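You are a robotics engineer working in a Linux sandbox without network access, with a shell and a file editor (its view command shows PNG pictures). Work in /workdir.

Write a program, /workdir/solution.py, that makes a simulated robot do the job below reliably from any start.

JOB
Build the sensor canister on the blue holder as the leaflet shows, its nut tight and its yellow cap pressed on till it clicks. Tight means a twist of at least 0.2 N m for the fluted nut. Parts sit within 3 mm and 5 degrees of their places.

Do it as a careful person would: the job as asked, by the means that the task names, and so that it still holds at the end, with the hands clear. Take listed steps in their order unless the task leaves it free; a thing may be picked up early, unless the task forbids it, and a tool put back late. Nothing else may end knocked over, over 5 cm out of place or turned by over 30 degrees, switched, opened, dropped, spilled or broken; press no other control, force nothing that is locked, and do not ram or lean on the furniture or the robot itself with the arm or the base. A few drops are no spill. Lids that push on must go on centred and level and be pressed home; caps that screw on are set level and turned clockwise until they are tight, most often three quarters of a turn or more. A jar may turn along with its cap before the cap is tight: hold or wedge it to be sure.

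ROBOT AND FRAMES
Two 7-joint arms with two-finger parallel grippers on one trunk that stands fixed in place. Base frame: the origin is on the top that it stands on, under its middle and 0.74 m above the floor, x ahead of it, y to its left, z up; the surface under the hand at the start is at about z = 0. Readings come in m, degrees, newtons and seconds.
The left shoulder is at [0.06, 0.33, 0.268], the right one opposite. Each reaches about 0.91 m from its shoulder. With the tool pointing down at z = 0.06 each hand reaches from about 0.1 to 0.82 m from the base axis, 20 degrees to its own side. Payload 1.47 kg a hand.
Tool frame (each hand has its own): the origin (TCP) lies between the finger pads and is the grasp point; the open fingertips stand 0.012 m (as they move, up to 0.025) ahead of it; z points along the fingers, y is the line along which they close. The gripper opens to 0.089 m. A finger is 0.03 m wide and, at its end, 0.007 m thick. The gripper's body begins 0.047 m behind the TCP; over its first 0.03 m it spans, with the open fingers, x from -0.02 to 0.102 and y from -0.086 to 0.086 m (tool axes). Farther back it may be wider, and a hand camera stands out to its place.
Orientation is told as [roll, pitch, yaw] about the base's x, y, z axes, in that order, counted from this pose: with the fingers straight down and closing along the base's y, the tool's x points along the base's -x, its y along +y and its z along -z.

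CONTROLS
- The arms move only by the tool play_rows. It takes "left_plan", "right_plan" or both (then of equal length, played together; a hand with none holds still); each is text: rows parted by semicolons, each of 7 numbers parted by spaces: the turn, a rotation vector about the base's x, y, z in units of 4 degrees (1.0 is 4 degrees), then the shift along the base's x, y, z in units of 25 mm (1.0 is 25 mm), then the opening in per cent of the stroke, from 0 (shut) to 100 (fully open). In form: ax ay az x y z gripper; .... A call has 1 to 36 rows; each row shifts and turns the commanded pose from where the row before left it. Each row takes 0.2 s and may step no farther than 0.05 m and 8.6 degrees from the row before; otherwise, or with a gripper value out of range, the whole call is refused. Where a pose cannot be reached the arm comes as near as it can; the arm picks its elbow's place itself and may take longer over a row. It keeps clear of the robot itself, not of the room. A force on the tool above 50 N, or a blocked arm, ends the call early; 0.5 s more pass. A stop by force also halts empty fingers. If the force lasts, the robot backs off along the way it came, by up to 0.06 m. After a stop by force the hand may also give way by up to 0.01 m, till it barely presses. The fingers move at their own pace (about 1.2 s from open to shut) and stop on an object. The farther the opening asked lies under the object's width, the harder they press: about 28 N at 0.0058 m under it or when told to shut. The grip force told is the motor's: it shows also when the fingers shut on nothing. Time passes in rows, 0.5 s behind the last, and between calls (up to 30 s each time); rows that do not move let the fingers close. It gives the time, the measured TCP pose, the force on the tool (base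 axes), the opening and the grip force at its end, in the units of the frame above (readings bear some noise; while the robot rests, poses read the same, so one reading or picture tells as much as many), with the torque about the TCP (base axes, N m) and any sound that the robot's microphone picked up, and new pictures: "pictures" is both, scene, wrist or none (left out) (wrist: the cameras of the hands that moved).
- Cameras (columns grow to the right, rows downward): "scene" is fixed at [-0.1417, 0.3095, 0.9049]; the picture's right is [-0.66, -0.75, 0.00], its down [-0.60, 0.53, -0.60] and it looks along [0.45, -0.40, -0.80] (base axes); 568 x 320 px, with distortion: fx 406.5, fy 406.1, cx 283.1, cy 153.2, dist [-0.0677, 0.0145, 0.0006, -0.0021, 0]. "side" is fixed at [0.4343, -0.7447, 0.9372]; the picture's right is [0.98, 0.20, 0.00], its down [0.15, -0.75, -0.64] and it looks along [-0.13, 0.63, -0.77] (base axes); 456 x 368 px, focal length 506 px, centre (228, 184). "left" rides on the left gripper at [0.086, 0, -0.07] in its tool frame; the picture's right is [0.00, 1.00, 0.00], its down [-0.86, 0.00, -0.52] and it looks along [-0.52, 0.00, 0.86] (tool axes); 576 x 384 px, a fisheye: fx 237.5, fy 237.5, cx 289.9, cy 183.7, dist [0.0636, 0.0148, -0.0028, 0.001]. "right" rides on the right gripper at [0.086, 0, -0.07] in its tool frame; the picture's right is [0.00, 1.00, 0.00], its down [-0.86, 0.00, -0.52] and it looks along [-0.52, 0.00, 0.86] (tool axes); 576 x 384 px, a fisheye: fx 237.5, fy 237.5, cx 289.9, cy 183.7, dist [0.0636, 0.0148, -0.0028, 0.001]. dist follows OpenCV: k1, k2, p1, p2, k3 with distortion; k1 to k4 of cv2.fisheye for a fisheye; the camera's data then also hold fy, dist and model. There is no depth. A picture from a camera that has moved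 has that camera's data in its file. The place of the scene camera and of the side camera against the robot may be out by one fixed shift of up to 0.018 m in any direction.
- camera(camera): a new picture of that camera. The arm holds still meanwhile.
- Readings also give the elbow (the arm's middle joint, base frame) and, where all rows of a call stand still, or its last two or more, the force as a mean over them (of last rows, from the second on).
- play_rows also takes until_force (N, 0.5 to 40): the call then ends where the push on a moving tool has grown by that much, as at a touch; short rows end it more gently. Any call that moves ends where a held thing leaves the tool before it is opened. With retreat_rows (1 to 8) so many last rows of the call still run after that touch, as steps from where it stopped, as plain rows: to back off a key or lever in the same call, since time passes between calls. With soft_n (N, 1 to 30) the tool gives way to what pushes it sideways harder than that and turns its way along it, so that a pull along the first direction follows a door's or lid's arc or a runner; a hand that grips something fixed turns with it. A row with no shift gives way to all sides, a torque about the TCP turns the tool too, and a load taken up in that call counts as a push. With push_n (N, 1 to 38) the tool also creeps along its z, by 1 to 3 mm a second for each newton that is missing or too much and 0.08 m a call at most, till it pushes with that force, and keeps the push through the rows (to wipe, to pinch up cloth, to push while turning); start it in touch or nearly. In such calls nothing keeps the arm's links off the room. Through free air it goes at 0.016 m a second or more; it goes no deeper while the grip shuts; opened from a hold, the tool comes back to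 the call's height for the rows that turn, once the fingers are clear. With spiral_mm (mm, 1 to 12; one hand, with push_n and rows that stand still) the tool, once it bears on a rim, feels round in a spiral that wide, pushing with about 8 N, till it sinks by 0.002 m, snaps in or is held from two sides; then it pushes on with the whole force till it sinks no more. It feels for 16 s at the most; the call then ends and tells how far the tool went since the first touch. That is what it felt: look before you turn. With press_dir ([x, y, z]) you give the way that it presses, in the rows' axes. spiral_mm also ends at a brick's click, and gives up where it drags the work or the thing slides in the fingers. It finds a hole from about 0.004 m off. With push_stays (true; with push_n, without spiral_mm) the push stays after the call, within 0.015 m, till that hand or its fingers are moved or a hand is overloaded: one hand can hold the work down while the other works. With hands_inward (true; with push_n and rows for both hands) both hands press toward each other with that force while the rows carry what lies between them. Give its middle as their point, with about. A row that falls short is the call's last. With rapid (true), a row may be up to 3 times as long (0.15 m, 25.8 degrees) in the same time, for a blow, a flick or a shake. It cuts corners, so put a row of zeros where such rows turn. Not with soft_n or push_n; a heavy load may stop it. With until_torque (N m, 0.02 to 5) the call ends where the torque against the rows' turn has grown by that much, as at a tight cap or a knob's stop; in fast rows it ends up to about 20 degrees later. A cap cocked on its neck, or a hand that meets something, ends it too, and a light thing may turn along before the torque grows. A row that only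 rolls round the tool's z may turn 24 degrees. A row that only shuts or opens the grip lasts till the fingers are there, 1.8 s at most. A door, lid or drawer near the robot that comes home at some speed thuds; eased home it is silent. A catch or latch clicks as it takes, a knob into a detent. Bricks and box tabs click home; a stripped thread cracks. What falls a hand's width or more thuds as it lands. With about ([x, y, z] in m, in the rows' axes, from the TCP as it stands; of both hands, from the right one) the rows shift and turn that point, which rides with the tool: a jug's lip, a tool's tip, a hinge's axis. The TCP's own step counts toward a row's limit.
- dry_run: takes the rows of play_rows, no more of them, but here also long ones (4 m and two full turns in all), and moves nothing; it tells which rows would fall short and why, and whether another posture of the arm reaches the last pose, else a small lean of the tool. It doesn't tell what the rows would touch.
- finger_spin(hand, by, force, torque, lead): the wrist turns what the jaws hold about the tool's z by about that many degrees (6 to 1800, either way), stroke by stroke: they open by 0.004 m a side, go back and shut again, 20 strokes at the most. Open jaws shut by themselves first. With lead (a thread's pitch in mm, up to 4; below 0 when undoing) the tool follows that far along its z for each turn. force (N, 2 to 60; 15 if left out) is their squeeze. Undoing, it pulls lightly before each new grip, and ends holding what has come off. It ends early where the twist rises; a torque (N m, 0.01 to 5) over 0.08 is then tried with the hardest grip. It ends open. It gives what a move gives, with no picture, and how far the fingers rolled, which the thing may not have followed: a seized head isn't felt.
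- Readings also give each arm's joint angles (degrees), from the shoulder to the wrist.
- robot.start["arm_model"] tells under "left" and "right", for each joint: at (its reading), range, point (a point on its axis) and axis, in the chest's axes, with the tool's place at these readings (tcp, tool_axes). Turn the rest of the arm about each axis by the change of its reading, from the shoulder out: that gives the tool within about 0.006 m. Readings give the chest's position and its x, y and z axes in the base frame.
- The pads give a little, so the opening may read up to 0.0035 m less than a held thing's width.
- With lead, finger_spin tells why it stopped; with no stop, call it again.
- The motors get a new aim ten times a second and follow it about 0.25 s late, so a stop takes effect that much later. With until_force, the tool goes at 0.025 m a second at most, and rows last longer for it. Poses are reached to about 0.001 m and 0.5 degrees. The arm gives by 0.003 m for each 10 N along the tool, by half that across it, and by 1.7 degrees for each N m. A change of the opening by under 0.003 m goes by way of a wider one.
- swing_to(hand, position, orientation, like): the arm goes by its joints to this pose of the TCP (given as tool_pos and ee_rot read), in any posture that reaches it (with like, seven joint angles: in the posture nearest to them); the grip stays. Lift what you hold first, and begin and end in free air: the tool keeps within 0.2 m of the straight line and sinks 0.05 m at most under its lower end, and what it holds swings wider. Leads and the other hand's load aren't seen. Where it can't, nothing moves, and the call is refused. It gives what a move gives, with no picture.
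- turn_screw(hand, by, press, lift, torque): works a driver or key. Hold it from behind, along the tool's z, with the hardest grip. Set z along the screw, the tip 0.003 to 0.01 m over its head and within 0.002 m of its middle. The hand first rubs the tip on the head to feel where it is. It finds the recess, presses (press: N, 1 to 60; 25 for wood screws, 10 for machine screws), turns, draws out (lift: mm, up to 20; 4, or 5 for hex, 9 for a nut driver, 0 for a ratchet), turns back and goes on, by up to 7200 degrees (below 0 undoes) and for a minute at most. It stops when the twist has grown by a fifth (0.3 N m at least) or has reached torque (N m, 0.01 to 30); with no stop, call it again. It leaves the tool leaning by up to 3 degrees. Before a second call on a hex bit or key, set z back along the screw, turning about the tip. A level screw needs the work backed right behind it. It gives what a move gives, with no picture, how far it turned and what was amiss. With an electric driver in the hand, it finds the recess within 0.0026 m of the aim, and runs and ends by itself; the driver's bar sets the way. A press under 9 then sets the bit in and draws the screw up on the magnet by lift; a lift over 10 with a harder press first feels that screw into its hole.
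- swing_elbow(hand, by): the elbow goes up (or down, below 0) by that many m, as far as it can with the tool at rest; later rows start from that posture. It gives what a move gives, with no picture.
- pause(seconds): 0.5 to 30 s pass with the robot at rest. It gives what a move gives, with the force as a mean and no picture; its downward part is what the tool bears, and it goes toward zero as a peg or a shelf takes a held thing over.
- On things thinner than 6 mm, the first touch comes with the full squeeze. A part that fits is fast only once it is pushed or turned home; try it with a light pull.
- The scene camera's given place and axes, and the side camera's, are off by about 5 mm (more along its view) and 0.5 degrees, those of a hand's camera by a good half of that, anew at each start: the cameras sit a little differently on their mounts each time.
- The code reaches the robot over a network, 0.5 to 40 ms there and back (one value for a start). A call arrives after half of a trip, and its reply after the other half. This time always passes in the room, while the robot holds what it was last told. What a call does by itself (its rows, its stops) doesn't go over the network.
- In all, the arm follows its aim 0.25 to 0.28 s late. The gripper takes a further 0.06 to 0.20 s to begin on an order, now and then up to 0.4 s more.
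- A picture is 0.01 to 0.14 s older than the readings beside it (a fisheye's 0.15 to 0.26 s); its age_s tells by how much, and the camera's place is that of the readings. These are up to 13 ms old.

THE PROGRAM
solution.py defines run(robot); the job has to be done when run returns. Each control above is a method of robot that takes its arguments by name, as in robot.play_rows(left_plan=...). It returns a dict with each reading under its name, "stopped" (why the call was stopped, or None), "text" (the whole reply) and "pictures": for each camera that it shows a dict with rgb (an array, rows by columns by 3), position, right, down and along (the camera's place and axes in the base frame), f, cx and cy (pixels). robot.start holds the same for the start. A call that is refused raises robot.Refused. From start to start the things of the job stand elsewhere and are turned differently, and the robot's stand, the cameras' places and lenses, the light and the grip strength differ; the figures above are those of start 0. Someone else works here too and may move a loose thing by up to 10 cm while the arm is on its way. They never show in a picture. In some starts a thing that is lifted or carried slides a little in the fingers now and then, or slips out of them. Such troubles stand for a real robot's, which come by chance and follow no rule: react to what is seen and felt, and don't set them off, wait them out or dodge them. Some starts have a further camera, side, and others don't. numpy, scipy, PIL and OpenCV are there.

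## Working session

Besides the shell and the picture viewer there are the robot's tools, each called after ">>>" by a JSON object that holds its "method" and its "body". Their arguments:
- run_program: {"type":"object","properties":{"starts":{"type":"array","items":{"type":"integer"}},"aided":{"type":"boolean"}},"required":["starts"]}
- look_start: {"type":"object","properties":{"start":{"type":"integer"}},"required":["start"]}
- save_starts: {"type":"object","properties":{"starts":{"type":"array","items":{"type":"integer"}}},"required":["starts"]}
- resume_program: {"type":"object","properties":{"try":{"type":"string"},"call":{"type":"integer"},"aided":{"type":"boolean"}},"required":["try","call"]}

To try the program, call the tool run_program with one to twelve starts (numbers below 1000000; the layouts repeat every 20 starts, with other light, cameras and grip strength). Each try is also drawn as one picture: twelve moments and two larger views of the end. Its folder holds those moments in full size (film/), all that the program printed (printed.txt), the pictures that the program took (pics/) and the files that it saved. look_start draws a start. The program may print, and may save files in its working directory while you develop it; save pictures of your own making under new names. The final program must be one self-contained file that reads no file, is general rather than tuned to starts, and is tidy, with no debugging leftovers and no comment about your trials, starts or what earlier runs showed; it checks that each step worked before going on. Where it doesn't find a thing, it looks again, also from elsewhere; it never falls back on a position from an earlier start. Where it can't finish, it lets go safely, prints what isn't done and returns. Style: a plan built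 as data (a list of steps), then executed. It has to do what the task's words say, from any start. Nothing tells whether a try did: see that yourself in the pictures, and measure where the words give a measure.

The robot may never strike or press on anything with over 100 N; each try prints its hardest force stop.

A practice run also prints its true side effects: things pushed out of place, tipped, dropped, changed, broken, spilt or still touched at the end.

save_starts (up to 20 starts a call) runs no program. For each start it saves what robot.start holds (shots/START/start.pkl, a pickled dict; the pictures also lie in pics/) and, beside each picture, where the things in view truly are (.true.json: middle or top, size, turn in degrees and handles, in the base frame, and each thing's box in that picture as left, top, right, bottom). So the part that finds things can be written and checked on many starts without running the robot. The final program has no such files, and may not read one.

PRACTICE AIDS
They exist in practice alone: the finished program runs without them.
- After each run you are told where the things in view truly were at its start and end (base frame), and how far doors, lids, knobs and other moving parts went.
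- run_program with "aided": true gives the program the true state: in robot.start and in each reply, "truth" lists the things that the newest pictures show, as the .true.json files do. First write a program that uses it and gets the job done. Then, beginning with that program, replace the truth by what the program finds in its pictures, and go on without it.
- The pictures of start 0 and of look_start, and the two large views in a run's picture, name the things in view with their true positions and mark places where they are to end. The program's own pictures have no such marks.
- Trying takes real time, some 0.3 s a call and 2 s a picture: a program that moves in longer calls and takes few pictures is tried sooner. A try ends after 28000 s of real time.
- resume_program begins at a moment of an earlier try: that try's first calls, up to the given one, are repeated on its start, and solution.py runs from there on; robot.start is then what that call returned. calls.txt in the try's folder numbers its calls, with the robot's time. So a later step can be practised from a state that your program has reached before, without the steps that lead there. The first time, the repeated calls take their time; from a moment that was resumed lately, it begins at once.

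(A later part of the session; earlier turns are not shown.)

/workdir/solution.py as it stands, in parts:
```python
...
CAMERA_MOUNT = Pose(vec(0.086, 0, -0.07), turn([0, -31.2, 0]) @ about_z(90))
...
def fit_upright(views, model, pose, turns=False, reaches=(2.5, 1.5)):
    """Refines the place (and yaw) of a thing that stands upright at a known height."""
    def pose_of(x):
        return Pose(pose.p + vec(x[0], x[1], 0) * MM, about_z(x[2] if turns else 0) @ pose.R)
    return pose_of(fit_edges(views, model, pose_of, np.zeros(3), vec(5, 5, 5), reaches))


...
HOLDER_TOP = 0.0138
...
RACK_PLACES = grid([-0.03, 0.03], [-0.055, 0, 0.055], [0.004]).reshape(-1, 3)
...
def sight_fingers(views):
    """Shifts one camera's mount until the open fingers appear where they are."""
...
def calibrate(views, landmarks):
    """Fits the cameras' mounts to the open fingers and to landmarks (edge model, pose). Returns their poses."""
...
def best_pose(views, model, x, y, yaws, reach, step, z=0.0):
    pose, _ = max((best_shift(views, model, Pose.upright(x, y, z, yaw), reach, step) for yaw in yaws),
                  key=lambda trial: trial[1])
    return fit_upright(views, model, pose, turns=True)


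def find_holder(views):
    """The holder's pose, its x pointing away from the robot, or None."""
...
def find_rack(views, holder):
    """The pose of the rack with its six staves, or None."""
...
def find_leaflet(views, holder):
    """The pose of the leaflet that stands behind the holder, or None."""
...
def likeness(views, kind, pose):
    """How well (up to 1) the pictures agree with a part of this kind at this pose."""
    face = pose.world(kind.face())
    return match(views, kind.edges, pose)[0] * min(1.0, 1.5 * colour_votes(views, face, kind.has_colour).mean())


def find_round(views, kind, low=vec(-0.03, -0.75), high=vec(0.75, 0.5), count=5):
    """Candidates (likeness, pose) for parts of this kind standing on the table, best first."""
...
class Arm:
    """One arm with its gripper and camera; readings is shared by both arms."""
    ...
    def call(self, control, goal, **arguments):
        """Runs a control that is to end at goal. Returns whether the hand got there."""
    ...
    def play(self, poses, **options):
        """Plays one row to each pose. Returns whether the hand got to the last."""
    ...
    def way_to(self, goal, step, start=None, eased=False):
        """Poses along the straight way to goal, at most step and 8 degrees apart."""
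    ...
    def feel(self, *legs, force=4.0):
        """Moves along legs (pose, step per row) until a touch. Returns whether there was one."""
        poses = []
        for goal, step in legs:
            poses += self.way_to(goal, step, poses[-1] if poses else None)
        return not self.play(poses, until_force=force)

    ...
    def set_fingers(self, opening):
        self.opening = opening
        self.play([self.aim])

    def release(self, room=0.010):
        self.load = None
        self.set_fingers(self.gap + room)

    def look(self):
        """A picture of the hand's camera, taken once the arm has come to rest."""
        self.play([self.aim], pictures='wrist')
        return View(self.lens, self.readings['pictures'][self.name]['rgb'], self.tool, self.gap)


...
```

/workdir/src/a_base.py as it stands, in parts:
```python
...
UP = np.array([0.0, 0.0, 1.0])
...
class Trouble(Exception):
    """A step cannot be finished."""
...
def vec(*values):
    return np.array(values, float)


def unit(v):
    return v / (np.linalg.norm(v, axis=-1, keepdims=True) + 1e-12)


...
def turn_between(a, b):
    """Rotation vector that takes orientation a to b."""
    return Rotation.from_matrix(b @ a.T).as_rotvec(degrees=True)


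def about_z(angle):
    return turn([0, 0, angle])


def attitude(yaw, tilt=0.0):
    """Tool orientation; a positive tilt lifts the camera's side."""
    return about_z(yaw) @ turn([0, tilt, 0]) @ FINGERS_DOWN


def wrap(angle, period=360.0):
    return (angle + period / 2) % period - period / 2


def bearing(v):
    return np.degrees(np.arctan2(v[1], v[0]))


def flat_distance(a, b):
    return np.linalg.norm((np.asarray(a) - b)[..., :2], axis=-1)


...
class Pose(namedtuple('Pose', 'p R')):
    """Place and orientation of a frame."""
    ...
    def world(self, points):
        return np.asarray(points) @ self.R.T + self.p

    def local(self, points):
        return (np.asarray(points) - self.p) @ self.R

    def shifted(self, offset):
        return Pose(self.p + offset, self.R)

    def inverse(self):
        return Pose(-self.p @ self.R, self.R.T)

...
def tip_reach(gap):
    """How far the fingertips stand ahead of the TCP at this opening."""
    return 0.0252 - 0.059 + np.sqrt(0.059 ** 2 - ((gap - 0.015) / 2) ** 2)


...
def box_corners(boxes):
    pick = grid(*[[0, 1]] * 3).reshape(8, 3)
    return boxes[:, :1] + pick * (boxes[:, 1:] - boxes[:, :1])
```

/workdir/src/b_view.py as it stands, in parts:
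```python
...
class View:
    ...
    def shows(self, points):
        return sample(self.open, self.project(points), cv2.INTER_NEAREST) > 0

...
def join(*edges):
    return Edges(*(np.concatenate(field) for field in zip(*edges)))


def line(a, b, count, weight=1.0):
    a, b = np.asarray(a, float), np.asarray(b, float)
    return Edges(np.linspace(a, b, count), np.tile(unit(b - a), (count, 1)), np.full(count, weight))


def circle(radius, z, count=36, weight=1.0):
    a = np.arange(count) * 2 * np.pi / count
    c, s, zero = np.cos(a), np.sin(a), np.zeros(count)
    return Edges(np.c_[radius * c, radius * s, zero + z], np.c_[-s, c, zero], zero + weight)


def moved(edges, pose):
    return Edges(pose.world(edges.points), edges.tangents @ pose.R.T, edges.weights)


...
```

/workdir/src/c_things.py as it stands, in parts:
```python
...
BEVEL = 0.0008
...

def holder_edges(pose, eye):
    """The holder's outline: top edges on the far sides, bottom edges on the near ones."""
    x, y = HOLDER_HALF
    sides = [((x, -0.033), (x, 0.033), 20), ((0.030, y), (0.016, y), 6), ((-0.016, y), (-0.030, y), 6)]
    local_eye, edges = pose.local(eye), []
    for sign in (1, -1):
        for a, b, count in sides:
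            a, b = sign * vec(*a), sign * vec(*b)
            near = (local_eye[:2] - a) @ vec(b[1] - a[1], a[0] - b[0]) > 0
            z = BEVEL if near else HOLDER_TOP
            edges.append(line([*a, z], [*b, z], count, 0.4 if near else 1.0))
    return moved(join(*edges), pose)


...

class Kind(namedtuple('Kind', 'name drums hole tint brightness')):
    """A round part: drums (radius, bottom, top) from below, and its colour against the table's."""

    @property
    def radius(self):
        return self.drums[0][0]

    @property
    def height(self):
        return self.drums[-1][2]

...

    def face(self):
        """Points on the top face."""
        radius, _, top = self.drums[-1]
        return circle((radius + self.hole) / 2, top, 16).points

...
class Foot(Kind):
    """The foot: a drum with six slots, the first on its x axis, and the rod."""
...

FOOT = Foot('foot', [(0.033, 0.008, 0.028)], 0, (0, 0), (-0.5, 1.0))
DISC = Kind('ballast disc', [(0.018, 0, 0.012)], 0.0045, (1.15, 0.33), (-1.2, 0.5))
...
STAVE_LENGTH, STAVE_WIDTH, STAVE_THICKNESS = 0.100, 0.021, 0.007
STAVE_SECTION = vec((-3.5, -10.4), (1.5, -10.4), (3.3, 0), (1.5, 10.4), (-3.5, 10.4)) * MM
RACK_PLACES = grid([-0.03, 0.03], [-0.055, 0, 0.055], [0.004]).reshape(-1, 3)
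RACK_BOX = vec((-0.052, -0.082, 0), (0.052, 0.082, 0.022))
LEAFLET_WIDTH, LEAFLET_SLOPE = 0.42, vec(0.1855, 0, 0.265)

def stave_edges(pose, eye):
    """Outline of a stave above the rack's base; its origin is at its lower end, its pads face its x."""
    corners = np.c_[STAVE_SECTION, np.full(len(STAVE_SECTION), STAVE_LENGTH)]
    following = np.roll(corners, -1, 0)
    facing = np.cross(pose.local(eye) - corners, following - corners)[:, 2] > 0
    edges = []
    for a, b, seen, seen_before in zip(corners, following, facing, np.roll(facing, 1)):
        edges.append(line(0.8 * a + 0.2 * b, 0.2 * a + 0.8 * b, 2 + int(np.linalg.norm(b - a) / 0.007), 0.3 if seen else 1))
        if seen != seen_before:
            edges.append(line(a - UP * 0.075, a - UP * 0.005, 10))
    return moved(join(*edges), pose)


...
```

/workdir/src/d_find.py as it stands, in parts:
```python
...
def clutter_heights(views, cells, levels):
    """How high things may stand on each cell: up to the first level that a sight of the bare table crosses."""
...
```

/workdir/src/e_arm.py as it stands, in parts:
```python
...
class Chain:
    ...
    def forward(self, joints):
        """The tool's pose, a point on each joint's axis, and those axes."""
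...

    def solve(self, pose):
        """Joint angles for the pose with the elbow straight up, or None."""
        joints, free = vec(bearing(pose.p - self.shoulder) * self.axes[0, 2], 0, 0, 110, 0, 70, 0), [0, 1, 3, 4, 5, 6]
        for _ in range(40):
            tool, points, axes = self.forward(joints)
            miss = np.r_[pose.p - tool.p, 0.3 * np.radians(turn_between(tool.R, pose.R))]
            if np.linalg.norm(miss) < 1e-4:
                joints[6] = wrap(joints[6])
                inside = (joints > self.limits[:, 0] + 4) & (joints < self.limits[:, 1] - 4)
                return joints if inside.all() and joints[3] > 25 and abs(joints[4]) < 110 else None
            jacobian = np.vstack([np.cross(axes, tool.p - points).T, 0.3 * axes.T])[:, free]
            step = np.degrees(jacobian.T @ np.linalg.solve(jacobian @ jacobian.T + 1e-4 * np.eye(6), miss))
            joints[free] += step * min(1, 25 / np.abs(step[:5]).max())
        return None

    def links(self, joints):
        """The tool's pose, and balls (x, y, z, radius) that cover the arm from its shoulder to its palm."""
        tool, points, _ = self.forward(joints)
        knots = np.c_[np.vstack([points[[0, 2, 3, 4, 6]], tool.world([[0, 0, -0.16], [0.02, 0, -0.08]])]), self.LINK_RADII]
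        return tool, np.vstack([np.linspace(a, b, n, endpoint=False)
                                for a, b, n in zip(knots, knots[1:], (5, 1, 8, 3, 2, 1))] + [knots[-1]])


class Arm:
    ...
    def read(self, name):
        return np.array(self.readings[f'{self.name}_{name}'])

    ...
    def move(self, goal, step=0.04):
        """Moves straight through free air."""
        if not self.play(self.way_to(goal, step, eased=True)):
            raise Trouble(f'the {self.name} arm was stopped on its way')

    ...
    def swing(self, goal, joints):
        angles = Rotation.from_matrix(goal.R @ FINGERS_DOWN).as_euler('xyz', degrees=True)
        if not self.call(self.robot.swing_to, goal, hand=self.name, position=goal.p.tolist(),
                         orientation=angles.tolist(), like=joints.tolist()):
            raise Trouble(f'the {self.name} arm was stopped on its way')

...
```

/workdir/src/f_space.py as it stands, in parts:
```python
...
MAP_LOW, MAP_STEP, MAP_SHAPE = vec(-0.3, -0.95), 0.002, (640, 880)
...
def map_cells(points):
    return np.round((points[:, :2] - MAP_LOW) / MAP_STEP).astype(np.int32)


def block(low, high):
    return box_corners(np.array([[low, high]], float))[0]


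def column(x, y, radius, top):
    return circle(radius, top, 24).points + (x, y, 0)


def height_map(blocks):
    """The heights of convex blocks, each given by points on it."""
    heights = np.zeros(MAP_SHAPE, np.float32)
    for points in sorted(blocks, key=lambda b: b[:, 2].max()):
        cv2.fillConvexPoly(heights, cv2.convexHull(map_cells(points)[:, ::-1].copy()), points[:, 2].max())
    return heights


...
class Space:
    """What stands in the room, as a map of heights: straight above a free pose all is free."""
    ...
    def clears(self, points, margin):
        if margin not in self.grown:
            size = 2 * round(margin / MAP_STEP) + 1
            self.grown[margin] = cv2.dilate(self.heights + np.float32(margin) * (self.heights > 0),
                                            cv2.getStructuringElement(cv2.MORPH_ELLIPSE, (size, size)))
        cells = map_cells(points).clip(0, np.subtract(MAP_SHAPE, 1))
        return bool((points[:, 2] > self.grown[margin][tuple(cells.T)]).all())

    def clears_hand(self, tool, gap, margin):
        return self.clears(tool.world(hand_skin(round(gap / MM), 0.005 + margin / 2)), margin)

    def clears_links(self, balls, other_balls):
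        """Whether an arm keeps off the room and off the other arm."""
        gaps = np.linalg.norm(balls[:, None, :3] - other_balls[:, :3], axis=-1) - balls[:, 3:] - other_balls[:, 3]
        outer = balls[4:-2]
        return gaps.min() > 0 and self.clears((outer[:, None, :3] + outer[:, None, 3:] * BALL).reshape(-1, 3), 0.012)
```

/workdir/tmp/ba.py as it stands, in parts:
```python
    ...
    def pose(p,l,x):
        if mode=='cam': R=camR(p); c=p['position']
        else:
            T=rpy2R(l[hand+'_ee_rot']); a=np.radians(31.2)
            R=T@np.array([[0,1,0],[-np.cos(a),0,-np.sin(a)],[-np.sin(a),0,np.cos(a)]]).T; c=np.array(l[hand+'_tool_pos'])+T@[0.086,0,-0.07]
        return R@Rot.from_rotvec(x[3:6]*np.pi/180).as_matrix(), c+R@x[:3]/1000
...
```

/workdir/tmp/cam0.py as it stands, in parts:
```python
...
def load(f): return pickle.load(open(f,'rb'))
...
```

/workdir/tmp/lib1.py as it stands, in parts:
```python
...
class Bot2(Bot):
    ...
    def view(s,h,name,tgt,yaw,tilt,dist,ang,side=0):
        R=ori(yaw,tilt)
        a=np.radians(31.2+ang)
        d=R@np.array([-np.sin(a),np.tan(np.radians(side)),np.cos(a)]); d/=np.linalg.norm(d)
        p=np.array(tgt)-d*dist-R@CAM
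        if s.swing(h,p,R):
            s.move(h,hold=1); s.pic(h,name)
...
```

View /workdir/tmp/v.png

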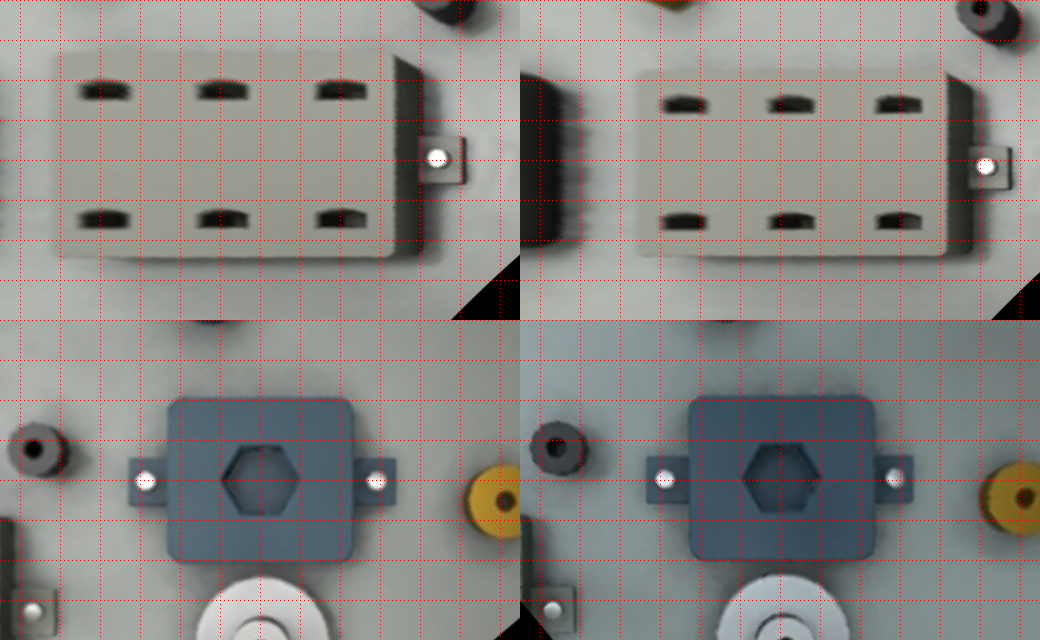

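```bash
cd /workdir; python - <<'EOF'
p='/workdir/src/c_things.py'; s=open(p).read()
s=s.replace("""class Kind(namedtuple('Kind', 'name drums hole tint brightness')):
    \"\"\"A round part: drums (radius, bottom, top) from below, and its colour against the table's.\"\"\"
""","""class Kind(namedtuple('Kind', 'name drums hole tint brightness width pinch')):
    \"\"\"A round part: drums (radius, bottom, top) from below, its colour against the table's,
    and its width at the height where the fingertips pinch it.\"\"\"
""")
s=s.replace("""    def face(self):
        \"\"\"Points on the top face.\"\"\"""","""    def blocks(self):
        return [drum(*size) for size in self.drums]

    def face(self):
        \"\"\"Points on the top face.\"\"\"""")
s=s.replace("""    def face(self):
        return circle(0.013, self.height, 16).points
""","""    def blocks(self):
        return [drum(0.0175, 0, 0.008), drum(*self.drums[0]), drum(ROD_RADIUS, self.height, ROD_LENGTH)]

    def face(self):
        return circle(0.013, self.height, 16).points


class Stave(namedtuple('Stave', 'name width')):
    \"\"\"A stave: its origin is at its lower end and its pads face its x.\"\"\"

    def edges(self, pose, eye):
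        return stave_edges(pose, eye)

    def blocks(self):
        half = vec(self.width, STAVE_WIDTH, 0) / 2
        return [block(UP * z - half, UP * (z + 0.02) + half) for z in np.arange(5) * 0.02]
""")
a=s.index("FOOT = Foot("); b=s.index("STAVE_SECTION =")
s=s[:a]+"""FOOT = Foot('foot', [(0.033, 0.008, 0.028)], 0, (0, 0), (-0.5, 1.0), 0.008, 0.105)
DISC = Kind('ballast disc', [(0.018, 0, 0.012)], 0.0045, (1.15, 0.33), (-1.2, 0.5), 0.036, 0.002)
SPACER = Kind('spacer', [(0.012, 0, 0.010)], 0.0045, (0.05, 0), (-0.15, 1.0), 0.024, 0.002)
BATTERY = Kind('battery', [(0.018, 0, 0.014)], 0.0045, (-0.8, -0.07), (-1.2, 0.3), 0.036, 0.002)
BOARD = Kind('logger board', [(0.019, 0, 0.003), (0.012, 0.003, 0.012)], 0.0045, (-0.1, 0.37), (-1.3, 0), 0.024, 0.0045)
LID = Kind('lid', [(0.033, 0, 0.010), (0.014, 0.010, 0.023)], 0.0045, (0, 0), (-0.5, 1.0), 0.028, 0.0125)
NUT = Kind('nut', [(0.0128, 0, 0.016)], 0.0045, (0, 0), (-1.8, -0.3), 0.0256, 0.003)
CAP = Kind('cap', [(0.009, 0, 0.016)], 0, (0.85, 0.28), (-0.6, 0.5), 0.018, 0.004)
STAVE = Stave('stave', 0.007)

ROD_RADIUS, ROD_LENGTH = 0.004, 0.157
STAVE_LENGTH, STAVE_WIDTH = 0.100, 0.021
"""+s[b:]
s=s.replace("RACK_BOX = vec((-0.052, -0.082, 0), (0.052, 0.082, 0.022))\n","""RACK_BLOCKS = [block((-0.049, -0.081, 0), (0.049, 0.081, 0.018)), block((-0.013, -0.104, 0), (0.013, 0.104, 0.008))]
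HOLDER_BLOCKS = [block((-0.040, -0.045, 0), (0.040, 0.045, 0.014)), block((-0.012, -0.067, 0), (0.012, 0.067, 0.008))]
""")
s=s.replace('''    """Outline of a stave above the rack's base; its origin is at its lower end, its pads face its x."""''','''    """Outline of a stave's upper three quarters."""''')
s=s.replace("""def holder_edges(pose, eye):""","""def block(low, high):
    return box_corners(np.array([[low, high]], float))[0]


def drum(radius, bottom, top):
    return np.vstack([circle(radius, z, 24).points for z in (bottom, top)])


def holder_edges(pose, eye):""")
s+='''

def rod_edges(pose, eye):
    """Outline of the rod's upper end; pose is the foot's."""
    across = unit(np.cross(pose.local(eye), UP)) * ROD_RADIUS
    sides = [line(s * across + UP * (ROD_LENGTH - 0.04), s * across + UP * (ROD_LENGTH - 0.003), 12) for s in (1, -1)]
    rim = circle(ROD_RADIUS - BEVEL / 2, ROD_LENGTH, 16)
    return moved(join(*sides, rim._replace(weights=np.where(rim.points @ (pose.local(eye) * (1, 1, 0)) < 0, 1.5, 0.3))), pose)
'''
open(p,'w').write(s)
p='/workdir/src/f_space.py'; s=open(p).read()
a=s.index("def block("); b=s.index("def height_map")
s=s[:a]+s[b:]
open(p,'w').write(s)
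EOF
cat > src/g_scene.py <<'EOF'


# ---------------------------------------------------------------- what is known of the table

LOOSE_KINDS = [FOOT, LID, DISC, DISC, BATTERY, BOARD, CAP, SPACER, NUT]
CLUTTER_LEVELS = vec(0.006, 0.012, 0.02, 0.03, 0.045, 0.06, 0.08, 0.1, 0.125, 0.15)


class Part:
    """A part at its pose; while it is held, grip is its pose in the tool's frame."""

    def __init__(self, kind, pose):
        self.kind, self.pose, self.grip, self.failed_grasps = kind, pose, None, []

    def blocks(self):
        return [self.pose.world(points) for points in self.kind.blocks()]


class Scene:
    """The fixtures, the loose parts and the parts built in so far."""

    def __init__(self, shoulders):
        self.shoulders = shoulders
        self.holder = self.rack = self.leaflet = None
        self.loose, self.built = [], []
        self.fixtures = self.clutter = np.zeros(MAP_SHAPE, np.float32)

    def fixture_blocks(self):
        blocks = [self.holder.world(points) for points in HOLDER_BLOCKS]
        blocks += [self.rack.world(points) for points in RACK_BLOCKS]
        blocks += [drum(0.065, 0, 0.34) + (*shoulder[:2], 0) for shoulder in self.shoulders]
        blocks += [drum(0.06, 0, 0.13), drum(0.025, 0, 1.0) - (0.015, 0, 0)]
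        if self.leaflet:
            half, (depth, _, height) = LEAFLET_WIDTH / 2 + 0.004, LEAFLET_SLOPE
            blocks += [self.leaflet.world(block((share * depth - 0.008, -half, 0), (depth, half, share * height + 0.01)))
                       for share in np.linspace(0, 1, 40)]
            blocks.append(self.leaflet.world(block((depth, -2, 0), (2, 2, 2))))
        return blocks

    def map_clutter(self, views):
        """Maps the fixtures, and whatever else the views show on the table."""
        self.fixtures = height_map(self.fixture_blocks())
        known = np.maximum(self.fixtures, height_map([b for part in self.loose + self.built for b in part.blocks()]))
        unknown = ndimage.distance_transform_edt(known[::2, ::2] == 0) * 2 * MAP_STEP > 0.02
        cells = np.argwhere(unknown)
        points = np.c_[MAP_LOW + cells * 2 * MAP_STEP, np.zeros(len(cells))]
        watched = sum(view.shows(points).astype(int) for view in views) >= 2
        heights = np.zeros(unknown.shape, np.float32)
        heights[tuple(cells[watched].T)] = clutter_heights(views, points[watched], CLUTTER_LEVELS)
        self.clutter = cv2.resize(cv2.morphologyEx(heights, cv2.MORPH_OPEN, None), MAP_SHAPE[::-1],
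                                  interpolation=cv2.INTER_NEAREST)

    def space(self, without=(), clutter=True):
        parts = height_map([b for part in self.loose + self.built if part not in without for b in part.blocks()])
        return Space(np.maximum(np.maximum(self.fixtures, parts), self.clutter * clutter))

    def is_vacant(self, place, part=None):
        """Whether no other known thing stands at this place."""
        taken = any(flat_distance(place, other.pose.p) < 0.025 for other in self.loose if other is not part)
        cell = map_cells(place[None])[0].clip(0, np.subtract(MAP_SHAPE, 1))
        return not taken and self.fixtures[tuple(cell)] == 0
EOF
cat > src/h_pilot.py <<'EOF'


# ---------------------------------------------------------------- planning moves

TRAVEL_HEIGHTS = (0.215, 0.25, 0.29, 0.33, 0.38, 0.43)
YAWS = range(0, 360, 15)
TILTS = (0, -8, 8, -16, 16, -24, 24, -32)
Grasp = namedtuple('Grasp', 'arm tool opening')


def raised(pose, height):
    return pose.shifted(UP * max(0.0, height - pose.p[2]))


def pinch_pose(part, yaw, tilt):
    """The tool's pose for pinching an upright round part with the lower corners of the fingertips."""
    inset = 0.015 - 0.007 * min(abs(tilt) / 24, 1)
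    contact = vec(np.sign(-tilt) * (0.015 - inset), 0, tip_reach(part.kind.width))
    rotation = attitude(yaw, tilt)
    height = part.kind.pinch + inset * np.sin(np.radians(abs(tilt)))
    return Pose(part.pose.p + UP * height - rotation @ contact, rotation)


def stave_grip(side):
    """A stave's pose in the tool's frame: held by a top corner with the hand leaning 30 degrees along its width."""
    rotation = attitude(90 * side, -30).T
    up, outward = rotation[:, 2], -side * rotation[:, 1]
    corner = vec(0.015, 0, tip_reach(STAVE.width))
    return Pose(corner + up * (0.014 - STAVE_LENGTH) - outward * 0.0046, rotation)


class Pilot:
    """Chooses postures and ways that keep both arms off the room and off each other."""

    def __init__(self, arms, scene):
        self.arms, self.scene, self.active = arms, scene, arms[-1]

    def other(self, arm):
        return self.arms[1 - self.arms.index(arm)]

    def posture(self, arm, tool, space):
        """Joint angles that reach the pose with the links in the clear, or None."""
        joints = arm.chain.solve(tool)
        x, y, _ = self.other(arm).chain.shoulder
        post = np.array([(x, y, z, 0.07) for z in np.arange(0.05, 0.55, 0.05)])
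        return joints if joints is not None and space.clears_links(arm.chain.links(joints)[1], post) else None

    def effort(self, arm, joints):
        """How unwelcome a posture is: a change of arms, a long swing, a stretched or folded elbow."""
        return (1.5 * (arm is not self.active) + np.abs(joints - arm.joints).max() / 400
                + max(0, abs(joints[3] - 105) - 45) / 15)

    def choose(self, options, space):
        """The best of the options (cost, arm, tool poses, anything) whose poses are all in reach, or None."""
        best, lowest = None, np.inf
        for option in sorted(options, key=lambda option: option[0]):
            cost, arm, tools = option[:3]
            if cost + 1.5 * (arm is not self.active) >= lowest:
                continue
            postures = []
            for tool in tools:
                postures.append(self.posture(arm, tool, space))
                if postures[-1] is None:
                    break
            else:
                cost += self.effort(arm, postures[0])
                if cost < lowest:
                    best, lowest = option, cost
        return best

    @staticmethod
    def squeeze(space, tool, width):
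        """The cost of the hand's nearness to things at this pose and the opening to use there, or None."""
        for cost, room, margin in ((0, 0.014, 0.012), (0.7, 0.012, 0.006), (2.5, 0.008, 0.003)):
            if space.clears_hand(tool, width + room, margin):
                return cost, width + room
        return None

    def grasp_round(self, part):
        for clutter in (True, False):
            space, options = self.scene.space([part], clutter), []
            for yaw in YAWS:
                for tilt in TILTS[:1] if part.kind is FOOT else TILTS:
                    tool = pinch_pose(part, yaw, tilt)
                    fit = self.squeeze(space, tool, part.kind.width)
                    for arm in self.arms if fit else ():
                        failed = sum(grasp.arm is arm and np.linalg.norm(turn_between(grasp.tool.R, tool.R)) < 20
                                     for grasp in part.failed_grasps)
                        cost = fit[0] + (tilt != 0) + abs(tilt) / 12 + 4 * failed
                        options.append((cost, arm, [tool, raised(tool, TRAVEL_HEIGHTS[1])], fit[1]))
            best = self.choose(options, space)
            if best:
                return Grasp(best[1], best[2][0], best[3])
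        raise Trouble(f'no hand can get at the {part.kind.name}')

    def grasp_stave(self, staves, seat):
        """The stave that is best taken for this seat, and the grasp for it."""
        options = []
        for stave in staves:
            space = self.scene.space([stave], clutter=False)
            for side in (1, -1):
                tool, placed = (pose @ stave_grip(side).inverse() for pose in (stave.pose, seat))
                fit = self.squeeze(space, tool, stave.kind.width)
                if fit:
                    tools = [tool, raised(tool, TRAVEL_HEIGHTS[2]), placed, raised(placed, TRAVEL_HEIGHTS[2])]
                    options += [(fit[0] + 4 * len(stave.failed_grasps), arm, tools, stave) for arm in self.arms]
        best = self.choose(options, self.scene.space(clutter=False))
        if not best:
            raise Trouble('no hand can get at a stave')
        return best[3], Grasp(best[1], best[2][0], STAVE.width + 0.011)

    def placing(self, arm, seats):
        """Of these poses for the held part, the one that the arm reaches best."""
        space = self.scene.space(self.scene.built, clutter=False)
        options = [(0, arm, [tool, raised(tool, TRAVEL_HEIGHTS[2])], seat) for seat in seats
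                   for tool in [seat @ arm.load.grip.inverse()] if space.clears_hand(tool, arm.gap + 0.01, 0.003)]
        best = self.choose(options, space)
        if not best:
            raise Trouble(f'the {arm.load.kind.name} cannot be brought to its place in this grip')
        return best[3]

    def way(self, arm, goal, space, avoid):
        """The lowest swing from above the hand to above goal: both ends, the last joints and the balls swept."""
        carried = np.vstack(arm.load.kind.blocks()) if arm.load else None
        for height in TRAVEL_HEIGHTS:
            start, end = raised(arm.aim, height), raised(goal, height)
            first, last = arm.chain.solve(start, arm.joints), arm.chain.solve(end)
            if first is None or last is None:
                continue
            swept, off = [], False
            for joints in np.linspace(first, last, int(np.abs((last - first) * (2, 2, 1, 2, 1, 1, 0.5)).max() / 4) + 2):
                tool, balls = arm.chain.links(joints)
                clear = space.clears_links(balls, avoid)
                if (off and not clear or not space.clears_hand(tool, max(arm.gap, arm.opening), 0.02)
                        or arm.load and not space.clears((tool @ arm.load.grip).world(carried), 0.02)):
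                    break
                off |= clear
                swept.append(balls)
            else:
                if off:
                    return start, end, last, np.vstack(swept)
        return None

    def follow(self, arm, start, end, joints):
        if start.p[2] > arm.aim.p[2] + 0.002:
            arm.move(start)
        arm.swing(end, joints)

    def make_way(self, arm, needed, space):
        """Parks the arm away from the balls that the other one needs, unless it is so already."""
        def room(balls):
            return (np.linalg.norm(balls[3:, None, :3] - needed[:, :3], axis=-1) - balls[3:, 3:] - needed[:, 3]).min()

        if room(arm.chain.links(arm.joints)[1]) > 0.04:
            return
        parks = []
        for azimuth in range(-75, 76, 15):
            for radius in (0.27, 0.34, 0.42):
                tool = Pose(arm.chain.shoulder * (1, 1, 0) + about_z(azimuth) @ vec(radius, 0, 0.3), attitude(azimuth + 180))
                joints = self.posture(arm, tool, space)
                if joints is not None and space.clears_hand(tool, arm.gap, 0.02):
                    parks.append((room(arm.chain.links(joints)[1]), tool))
        other = self.other(arm)
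        for _, tool in sorted(parks, key=lambda park: -park[0]):
            way = self.way(arm, tool, space, other.chain.links(other.joints)[1])
            if way:
                return self.follow(arm, *way[:3])
        raise Trouble(f'the {arm.name} arm cannot make way')

    def approach(self, arm, goal):
        """Brings the hand to a free pose straight above goal."""
        space, nothing = self.scene.space(), np.array([[0, 0, 9.0, 0]])
        way, final = self.way(arm, goal, space, nothing), arm.chain.solve(goal)
        if not way or final is None:
            raise Trouble(f'the {arm.name} arm finds no way')
        self.make_way(self.other(arm), np.vstack([way[3], arm.chain.links(final)[1]]), space)
        self.follow(arm, *way[:3])
        self.active = arm
EOF
python - <<'EOF'
p='/workdir/src/e_arm.py'; s=open(p).read()
a=s.index("    def solve(self, pose):"); b=s.index("            jacobian =")
s=s[:a]+'''    def solve(self, pose, near=None):
        """Joint angles for the pose, or None: near the given ones, else well inside their range with the elbow up."""
        upright = vec(bearing(pose.p - self.shoulder) * self.axes[0, 2], 0, 0, 110, 0, 70, 0)
        joints, free = np.array(upright if near is None else near), [0, 1, 3, 4, 5, 6]
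        for _ in range(40):
            tool, points, axes = self.forward(joints)
            miss = np.r_[pose.p - tool.p, 0.3 * np.radians(turn_between(tool.R, pose.R))]
            if np.linalg.norm(miss) < 1e-4:
                if near is not None:
                    return joints
                joints[6] = wrap(joints[6])
                inside = (joints > self.limits[:, 0] + 6) & (joints < self.limits[:, 1] - 6)
                return joints if inside.all() and joints[3] > 25 and abs(joints[4]) < 110 else None
'''+s[b:]
s=s.replace("step * min(1, 25 / np.abs(step[:5]).max())","step * min(1, 25 / (np.abs(step[:5]).max() + 1e-9))")
open(p,'w').write(s)
p='/workdir/src/a_base.py'; s=open(p).read()
s=s.replace("    return Rotation.from_matrix(b @ a.T).as_rotvec(degrees=True)\n","    return Rotation.from_matrix(b @ a.T).as_rotvec(degrees=True)\n")
open(p,'w').write(s)
EOF
python -c "
exec(open('/workdir/tmp/dev.py').read())
for side in (1,-1):
    g=stave_grip(side); print(g.world([0,0,0.1])*1000, (Pose.upright(0,0,0.004,180)@g.inverse()), attitude(180+90*side,-30))
"
```

```text
[ 4.02  0.   15.24] Pose(p=array([0.  , 0.  , 0.12]), R=array([[ 0.  ,  1.  , -0.  ],
       [ 0.87, -0.  , -0.5 ],
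       [-0.5 ,  0.  , -0.87]])) [[ 0.    1.   -0.  ]
 [ 0.87 -0.   -0.5 ]
 [-0.5   0.   -0.87]]
[ 4.02 -0.   15.24] Pose(p=array([-0.  , -0.  ,  0.12]), R=array([[-0.  , -1.  ,  0.  ],
       [-0.87,  0.  ,  0.5 ],
       [-0.5 ,  0.  , -0.87]])) [[-0.   -1.    0.  ]
 [-0.87  0.    0.5 ]
 [-0.5   0.   -0.87]]
```

```bash
cd /workdir; cat > src/i_job.py <<'EOF'


# ---------------------------------------------------------------- the job

SURVEY = [(1, 0.47, -0.46, 20), (1, 0.30, -0.58, 15), (0, 0.33, -0.03, 20), (0, 0.32, 0.20, 10),
          (1, 0.47, -0.22, 25), (1, 0.25, -0.10, 10)]
FOOT_SEAT, STAVE_SEAT, STAVE_CIRCLE = 0.006, 0.018, 0.0255
ROD_TOP = FOOT_SEAT + ROD_LENGTH
PALM_ROOM = 0.043
THREAD_START, NUT_SEAT, CAP_SEAT = 0.141, 0.134, 0.155
NUT_TWIST = 0.32
FAST, SLOW = 0.005, 0.0012


def camera_over(arm, point, tilt, swivel=0):
    """The tool's pose that puts the camera at the point, on the side of the arm's base unless swivelled."""
    rotation = attitude(bearing(point - arm.chain.shoulder) + 180 + swivel, tilt)
    return Pose(point - rotation @ CAMERA_MOUNT.p, rotation)


class Job:
    def __init__(self, robot):
        self.robot, readings = robot, dict(robot.start)
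        self.arms = [Arm(robot, readings, name) for name in ('left', 'right')]
        self.scene = Scene([arm.chain.shoulder for arm in self.arms])
        self.pilot = Pilot(self.arms, self.scene)

    # ------------------------------------------------------------ looking

    def survey(self):
        scene, views = self.scene, []
        for index, x, y, tilt in SURVEY:
            arm = self.arms[index]
            tool = camera_over(arm, vec(x, y, 0.43), tilt)
            arm.swing(tool, arm.chain.solve(tool))
            views.append(arm.look())
        for arm in self.arms:
            sight_fingers([view for view in views if view.lens is arm.lens])
        holder = find_holder(views)
        rack = holder and find_rack(views, holder)
        if not rack:
            raise Trouble('the holder or the rack is not to be seen')
        scene.holder, scene.rack = calibrate(views, [(holder_edges, holder), (rack_edges, rack)])
        scene.leaflet = find_leaflet(views, scene.holder)
        scene.loose = [Part(STAVE, scene.rack @ Pose.upright(*place, 180)) for place in RACK_PLACES]
        scene.fixtures = height_map(scene.fixture_blocks())
        self.note_parts(views, LOOSE_KINDS)
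        scene.map_clutter(views)
        for arm in self.arms[::-1]:
            for swivel in (75, -75):
                tool = camera_over(arm, scene.holder.p + UP * 0.3, 0, swivel)
                self.pilot.approach(arm, tool)
                views.append(arm.look())
        marks = [part for part in scene.loose if part.kind not in (STAVE, FOOT)]
        scene.holder, scene.rack, *poses = calibrate(views, [(holder_edges, scene.holder), (rack_edges, scene.rack)]
                                                     + [(part.kind.edges, part.pose) for part in marks])
        for part, pose in zip(marks, poses):
            part.pose = pose
        for part, place in zip(scene.loose, RACK_PLACES):
            part.pose = scene.rack @ Pose.upright(*place, 180)

    def note_parts(self, views, kinds, *region):
        """Adds the likeliest upright parts of these kinds to the loose ones."""
        wanted = list(kinds)
        found = [(score, kind, pose) for kind in set(k.name for k in kinds) and {k.name: k for k in kinds}.values()
                 for score, pose in find_round(views, kind, *region)]
        for score, kind, pose in sorted(found, key=lambda candidate: -candidate[0]):
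            if score > 0.3 and kind in wanted and self.scene.is_vacant(pose.p):
                wanted.remove(kind)
                self.scene.loose.append(Part(kind, pose))

    def look_round(self):
        """Pictures of the whole table."""
        views = []
        for index, x, y, tilt in SURVEY:
            arm = self.arms[index]
            self.pilot.approach(arm, camera_over(arm, vec(x, y, 0.43), tilt))
            views.append(arm.look())
        return views

    def loose_part(self, kind):
        for attempt in range(2):
            parts = [part for part in self.scene.loose if part.kind is kind]
            if parts:
                return parts[0]
            if not attempt:
                self.note_parts(self.look_round(), [kind])
        raise Trouble(f'the {kind.name} is not to be found')

    def sight(self, part, view, reach):
        """Corrects a loose part's pose from the view. Returns whether it is still about where it was."""
        yaws = range(0, 60, 5) if part.kind is FOOT else [0]
        pose = best_pose([view], part.kind.edges, *part.pose.p[:2], yaws, reach, 0.001)
        if likeness([view], part.kind, pose) > 0.3:
            part.pose = pose
            return True
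        self.scene.loose.remove(part)
        self.note_parts([view], [part.kind], part.pose.p[:2] - 0.14, part.pose.p[:2] + 0.14)
        return False

    # ------------------------------------------------------------ taking and letting go

    def take(self, part, grasp):
        """Lowers the open hand onto the part and shuts it."""
        arm = grasp.arm
        if arm.feel((grasp.tool, FAST)):
            part.failed_grasps.append(grasp)
            raise Trouble(f'the fingers met something beside the {part.kind.name}')
        arm.set_fingers(0)
        if not -0.0035 < arm.gap - part.kind.width < 0.002:
            part.failed_grasps.append(grasp)
            arm.set_fingers(grasp.opening)
            raise Trouble(f'the fingers missed the {part.kind.name}')
        grip = arm.tool.inverse() @ part.pose
        part.grip, arm.load = Pose(grip.p * (1, 0, 1), grip.R), part
        self.scene.loose.remove(part)

    def fetch(self, kind):
        """Picks up a round part. Returns the arm that holds it."""
        for _ in range(4):
            part = self.loose_part(kind)
            arm, tool, opening = self.pilot.grasp_round(part)
            grip = Pose(-part.pose.p, np.eye(3)) @ tool
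            self.pilot.approach(arm, tool)
            arm.opening = opening
            if not self.sight(part, arm.look(), 0.007):
                continue
            if kind is not FOOT:
                arm.move(grip.shifted(part.pose.p + UP * (kind.height - kind.pinch + 0.02)))
                if not self.sight(part, arm.look(), 0.002):
                    continue
            arm.move(Pose(np.r_[grip.p[:2] + part.pose.p[:2], arm.aim.p[2]], grip.R))
            self.take(part, Grasp(arm, grip.shifted(part.pose.p), opening))
            return arm
        raise Trouble(f'the {kind.name} cannot be got hold of')

    def leave(self, arm, seat, room=0.010):
        """Lets the held part go as built in, draws the hand up and returns a picture of it."""
        part = arm.load
        arm.release(room)
        part.pose = seat
        self.scene.built.append(part)
        arm.move(raised(arm.aim, TRAVEL_HEIGHTS[0]))
        return arm.look()

    @staticmethod
    def tool_for(arm, pose, lift=0.0):
        """The tool's pose that puts the held part at this pose, lifted by so much."""
        return pose.shifted(UP * lift) @ arm.load.grip.inverse()

    @staticmethod
    def held_pose(arm):
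        return arm.tool @ arm.load.grip

    def feel_in(self, arm, seat, entry, force=4.0):
        """Lowers the held part through an opening at the height entry down to its seat. Returns how far above it ends."""
        def at(height):
            return self.tool_for(arm, seat, height - seat.p[2])

        bottom = seat.p[2]
        marks = [(entry + 0.004, FAST), (max(entry - 0.004, bottom), SLOW), (min(entry - 0.004, bottom + 0.004), FAST), (bottom - 0.004, SLOW)]
        arm.feel(*[(at(height), step) for height, step in marks if height >= bottom or step is SLOW], force=force)
        return self.held_pose(arm).p[2] - bottom

    # ------------------------------------------------------------ steps

    @property
    def foot(self):
        return self.scene.built[0].pose

    def on_rod(self, height, yaw=0):
        return Pose.upright(*self.foot.p[:2], height, yaw)

    def set_foot(self):
        arm, holder = self.fetch(FOOT), self.scene.holder
        seat = self.pilot.placing(arm, [holder @ Pose.upright(0, 0, FOOT_SEAT, yaw) for yaw in range(0, 360, 60)])
        self.pilot.approach(arm, self.tool_for(arm, seat))
        arm.move(self.tool_for(arm, seat, 0.022))
        view = arm.look()
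        arm.load.grip = view.tool.inverse() @ fit_upright([view], FOOT.edges, self.held_pose(arm), turns=True)
        arm.move(self.tool_for(arm, seat, 0.016))
        if self.feel_in(arm, seat, HOLDER_TOP) > 0.0025:
            raise Trouble('the foot does not go into the pocket')
        view = self.leave(arm, self.held_pose(arm), 0.018)
        self.scene.built[0].pose = fit_upright([view], FOOT.edges, Pose.upright(*self.foot.p[:2], FOOT_SEAT, self.foot.yaw), turns=True)

    def bring_over_rod(self, kind):
        """Fetches a part and holds it over the rod. Returns the arm and the part's yaw."""
        arm = self.fetch(kind)
        yaw = self.pilot.placing(arm, [self.on_rod(ROD_TOP, yaw) for yaw in YAWS]).yaw
        self.pilot.approach(arm, self.tool_for(arm, self.on_rod(ROD_TOP + 0.035, yaw)))
        arm.look()
        return arm, yaw

    def thread_ring(self, kind, height):
        arm, yaw = self.bring_over_rod(kind)
        entry = self.tool_for(arm, self.on_rod(ROD_TOP, yaw))
        depth = entry.p[2] - ROD_TOP + PALM_ROOM
        if arm.feel((entry.shifted(UP * 0.004), FAST), (entry.shifted(-UP * 0.004), SLOW), (entry.shifted(-UP * depth), FAST)):
            raise Trouble(f'the {kind.name} does not go over the rod')
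        self.leave(arm, self.on_rod(height, yaw))

    def set_stave(self, slot):
        seat = self.foot @ Pose.upright(0, 0, STAVE_SEAT - FOOT_SEAT, 60 * slot) @ Pose.upright(STAVE_CIRCLE, 0)
        stave, grasp = self.pilot.grasp_stave([part for part in self.scene.loose if part.kind is STAVE], seat)
        arm = grasp.arm
        self.pilot.approach(arm, grasp.tool)
        arm.opening = grasp.opening
        arm.look()
        arm.move(grasp.tool.shifted(UP * 0.025))
        arm.look()
        self.take(stave, grasp)
        self.pilot.approach(arm, self.tool_for(arm, seat))
        arm.look()
        arm.move(self.tool_for(arm, seat, 0.026), 0.025)
        arm.look()
        if self.feel_in(arm, seat, FOOT_SEAT + FOOT.height) > 0.003:
            raise Trouble('the stave does not go into its slot')
        self.leave(arm, seat, 0.005)

    def set_lid(self, height):
        arm, yaw = self.bring_over_rod(LID)
        seat = self.on_rod(height, yaw)
        entry = self.tool_for(arm, self.on_rod(ROD_TOP, yaw))
        if arm.feel((entry.shifted(UP * 0.004), FAST), (entry.shifted(-UP * 0.004), SLOW)):
            raise Trouble('the lid does not go over the rod')
        if self.feel_in(arm, seat, STAVE_SEAT + STAVE_LENGTH, 8) > 0.002:
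            raise Trouble('the lid does not go over the staves')
        self.leave(arm, seat)

    def set_nut(self):
        arm, yaw = self.bring_over_rod(NUT)
        if self.feel_in(arm, self.on_rod(THREAD_START, yaw), ROD_TOP) > 0.004:
            raise Trouble('the nut does not go over the rod')
        self.leave(arm, self.on_rod(THREAD_START, yaw))

    def tighten_nut(self):
        arm, nut = self.pilot.active, self.scene.built[-1]
        start = bearing(nut.pose.p - arm.chain.shoulder) + 180 + 160
        tool = Pose(self.on_rod(NUT_SEAT + 0.0085 + tip_reach(NUT.width)).p, attitude(start))
        self.pilot.approach(arm, tool)
        arm.opening = NUT.width + 0.008
        arm.move(tool.shifted(UP * 0.025))
        if arm.feel((tool, FAST)):
            raise Trouble('the fingers met something beside the nut')
        stroke = [Pose(tool.p, attitude(start - angle)) for angle in np.linspace(0, 320, 15)]
        for _ in range(8):
            arm.set_fingers(0)
            tight = not arm.play(stroke[1:], until_torque=0.1)
            arm.set_fingers(NUT.width + 0.008)
            if tight:
                break
            arm.play(stroke[-2::-1])
        arm.move(Pose(tool.p, arm.aim.R))
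        arm.play(arm.way_to(stroke[7], 0.01))
        arm.call(self.robot.finger_spin, arm.aim, hand=arm.name, by=360, force=20, torque=NUT_TWIST, lead=1.2)
        arm.aim, arm.opening = arm.tool, NUT.width + 0.010
        nut.pose = self.on_rod(NUT_SEAT)
        arm.set_fingers(NUT.width + 0.012)
        arm.move(raised(arm.aim, TRAVEL_HEIGHTS[0]))
        arm.look()

    def press_cap(self):
        arm, yaw = self.bring_over_rod(CAP)
        seat = self.on_rod(CAP_SEAT, yaw)
        arm.feel((self.tool_for(arm, seat, 0.012), FAST), (self.tool_for(arm, seat, -0.012), SLOW), force=16)
        self.leave(arm, seat)

    def stand_clear(self):
        for arm in self.arms:
            if arm.load is None:
                arm.move(raised(arm.aim, TRAVEL_HEIGHTS[2]))


Step = namedtuple('Step', 'title action arguments', defaults=[()])

PLAN = [
    Step('find the holder, the rack and the parts', Job.survey),
    Step('set the foot into the holder', Job.set_foot),
    Step('thread on the first ballast disc', Job.thread_ring, (DISC, 0.034)),
    Step('thread on the second ballast disc', Job.thread_ring, (DISC, 0.046)),
    Step('thread on the spacer', Job.thread_ring, (SPACER, 0.058)),
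    Step('thread on the battery', Job.thread_ring, (BATTERY, 0.068)),
    Step('thread on the logger board', Job.thread_ring, (BOARD, 0.082)),
    *(Step(f'set stave {slot + 1}, pads outward', Job.set_stave, (slot,)) for slot in range(6)),
    Step('put the lid on', Job.set_lid, (0.111,)),
    Step('put the nut on', Job.set_nut),
    Step('tighten the nut', Job.tighten_nut),
    Step('press the cap on', Job.press_cap),
    Step('stand clear', Job.stand_clear),
]


def run(robot):
    job = Job(robot)
    for index, step in enumerate(PLAN):
        for attempt in range(3):
            try:
                step.action(job, *step.arguments)
                break
            except (Trouble, robot.Refused) as trouble:
                print(f'{step.title}: {trouble}')
                if any(arm.load for arm in job.arms):
                    return
        else:
            print('Not done:', '; '.join(step.title for step in PLAN[index:]))
            return
EOF
cat > tmp/hooks.py <<'EOF'


# ---- dev hooks
import sys as _sys, pickle as _pk, time as _tm
_LOG = open('log.txt', 'w', buffering=1); _T0 = _tm.time(); _N = [0]; _JOB = []; _STEP = ['']
def _log(*a): print(*a, file=_LOG)
def _where():
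    f = _sys._getframe(2); names = []
    while f and f.f_code.co_name != 'run':
        if f.f_code.co_name not in ('play', 'call', '_look', 'look', '_step', '_w'): names.append(f.f_code.co_name)
        f = f.f_back
    return '/'.join(names[::-1])
def _r(v, k=1000, n=1): return ' '.join('%.*f' % (n, x * k) for x in np.ravel(v))
_call0 = Arm.call
def _call(self, control, goal, **kw):
    try: return _call0(self, control, goal, **kw)
    except self.robot.Refused as e: _log('REFUSED', _where(), e); raise
    finally:
        R = self.readings; t = self.tool; _N[0] += 1
        extra = [x for x in R['text'].split('\n') if x and not x.startswith(('left_', 'right_', 'chest', 't:', 'left joints', 'right joints', 'truth'))]
        _log(f"#{_N[0]} t{R['t']:.1f} w{_tm.time() - _T0:.0f} {self.name[0]} {_where()} p {_r(t.p)} err {_r(t.p - goal.p)} | {_r(turn_between(goal.R, t.R), 1)} F {_r(self.read('force'), 1)} Tz {self.read('torque')[2]:.2f} gap {self.gap * 1000:.1f} J {_r(self.joints, 1, 0)}", *[x[:260] for x in extra])
Arm.call = _call
_look0 = Arm.look
def _look(self):
    v = _look0(self); R = self.readings; job = _JOB[0]; sc = job.scene
    P = lambda p: p and (p.p, p.R)
    d = dict(rgb=cv2.imencode('.png', R['pictures'][self.name]['rgb'])[1], hand=self.name, tool=P(v.tool), gap=v.gap, error=self.lens.error, truth=R.get('truth'), where=_where(), step=_STEP[0],
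             lens={k: R['pictures'][self.name][k] for k in ('f', 'fy', 'cx', 'cy', 'dist')}, load=self.load and (self.load.kind.name, P(self.load.grip)),
             holder=P(sc.holder), rack=P(sc.rack), leaflet=P(sc.leaflet), loose=[(p.kind.name, P(p.pose)) for p in sc.loose], built=[(p.kind.name, P(p.pose)) for p in sc.built])
    _pk.dump(d, open('v%03d.pkl' % _N[0], 'wb'))
    if self.load and R.get('truth'):
        mid = (v.tool @ self.load.grip).world(UP * {'foot': 0.0785, 'stave': 0.05}.get(self.load.kind.name, getattr(self.load.kind, 'height', 0) / 2))
        t = min(R['truth'], key=lambda t: np.linalg.norm(mid - t['centre']))
        _log('   held', t['name'], 'truth-belief (tool axes)', _r((t['centre'] - mid) @ v.tool.R), 'tilt', t.get('tilt'), 'yaw', t.get('yaw'), round((v.tool @ self.load.grip).yaw, 1))
    return v
Arm.look = _look
_init0 = Job.__init__
def _init(self, robot): _init0(self, robot); _JOB.append(self)
Job.__init__ = _init
def _wrap(step):
    def _step(job, *a):
        _STEP[0] = step.title; _log('==', step.title, 'cpu %.0f' % _tm.process_time())
        try: return step.action(job, *a)
        except BaseException as e: _log('!!', repr(e)); raise
        finally:
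            if step.action is Job.survey:
                sc = job.scene; np.savez_compressed('maps.npz', clutter=sc.clutter, fixtures=sc.fixtures)
                _log('   mounts', *[_r(a.lens.error, 1, 2) + ' |' for a in job.arms], 'holder', sc.holder and (_r(sc.holder.p), round(sc.holder.yaw, 2)), [(p.kind.name, _r(p.pose.p[:2])) for p in sc.loose])
    return step._replace(action=_step)
PLAN[:] = [_wrap(s) for s in PLAN]
def _trace(name):
    f = globals()[name]
    def _w(*a, **k):
        r = f(*a, **k)
        if 'find_round' not in _where(): _log('   ', name, _where(), np.round(r, 2) if not isinstance(r, Pose) else (_r(r.p), round(r.yaw, 1)))
        return r
    globals()[name] = _w
for _n in ('likeness',): _trace(_n)
EOF
cat > build.sh <<'EOF'
#!/bin/bash
# ./build.sh [dev [extra.py]]
cd /workdir
if [ "$1" = dev ]; then cat src/*.py tmp/hooks.py $2 > solution.py; else cat src/*.py > solution.py; fi
python -c "import ast;ast.parse(open('solution.py').read())" && wc -l solution.py
EOF
chmod +x build.sh; sed -i 's/TRAVEL_HEIGHTS = (0.215,/TRAVEL_HEIGHTS = (0.22,/' src/h_pilot.py; ./build.sh dev
```

```text
1460 solution.py
```

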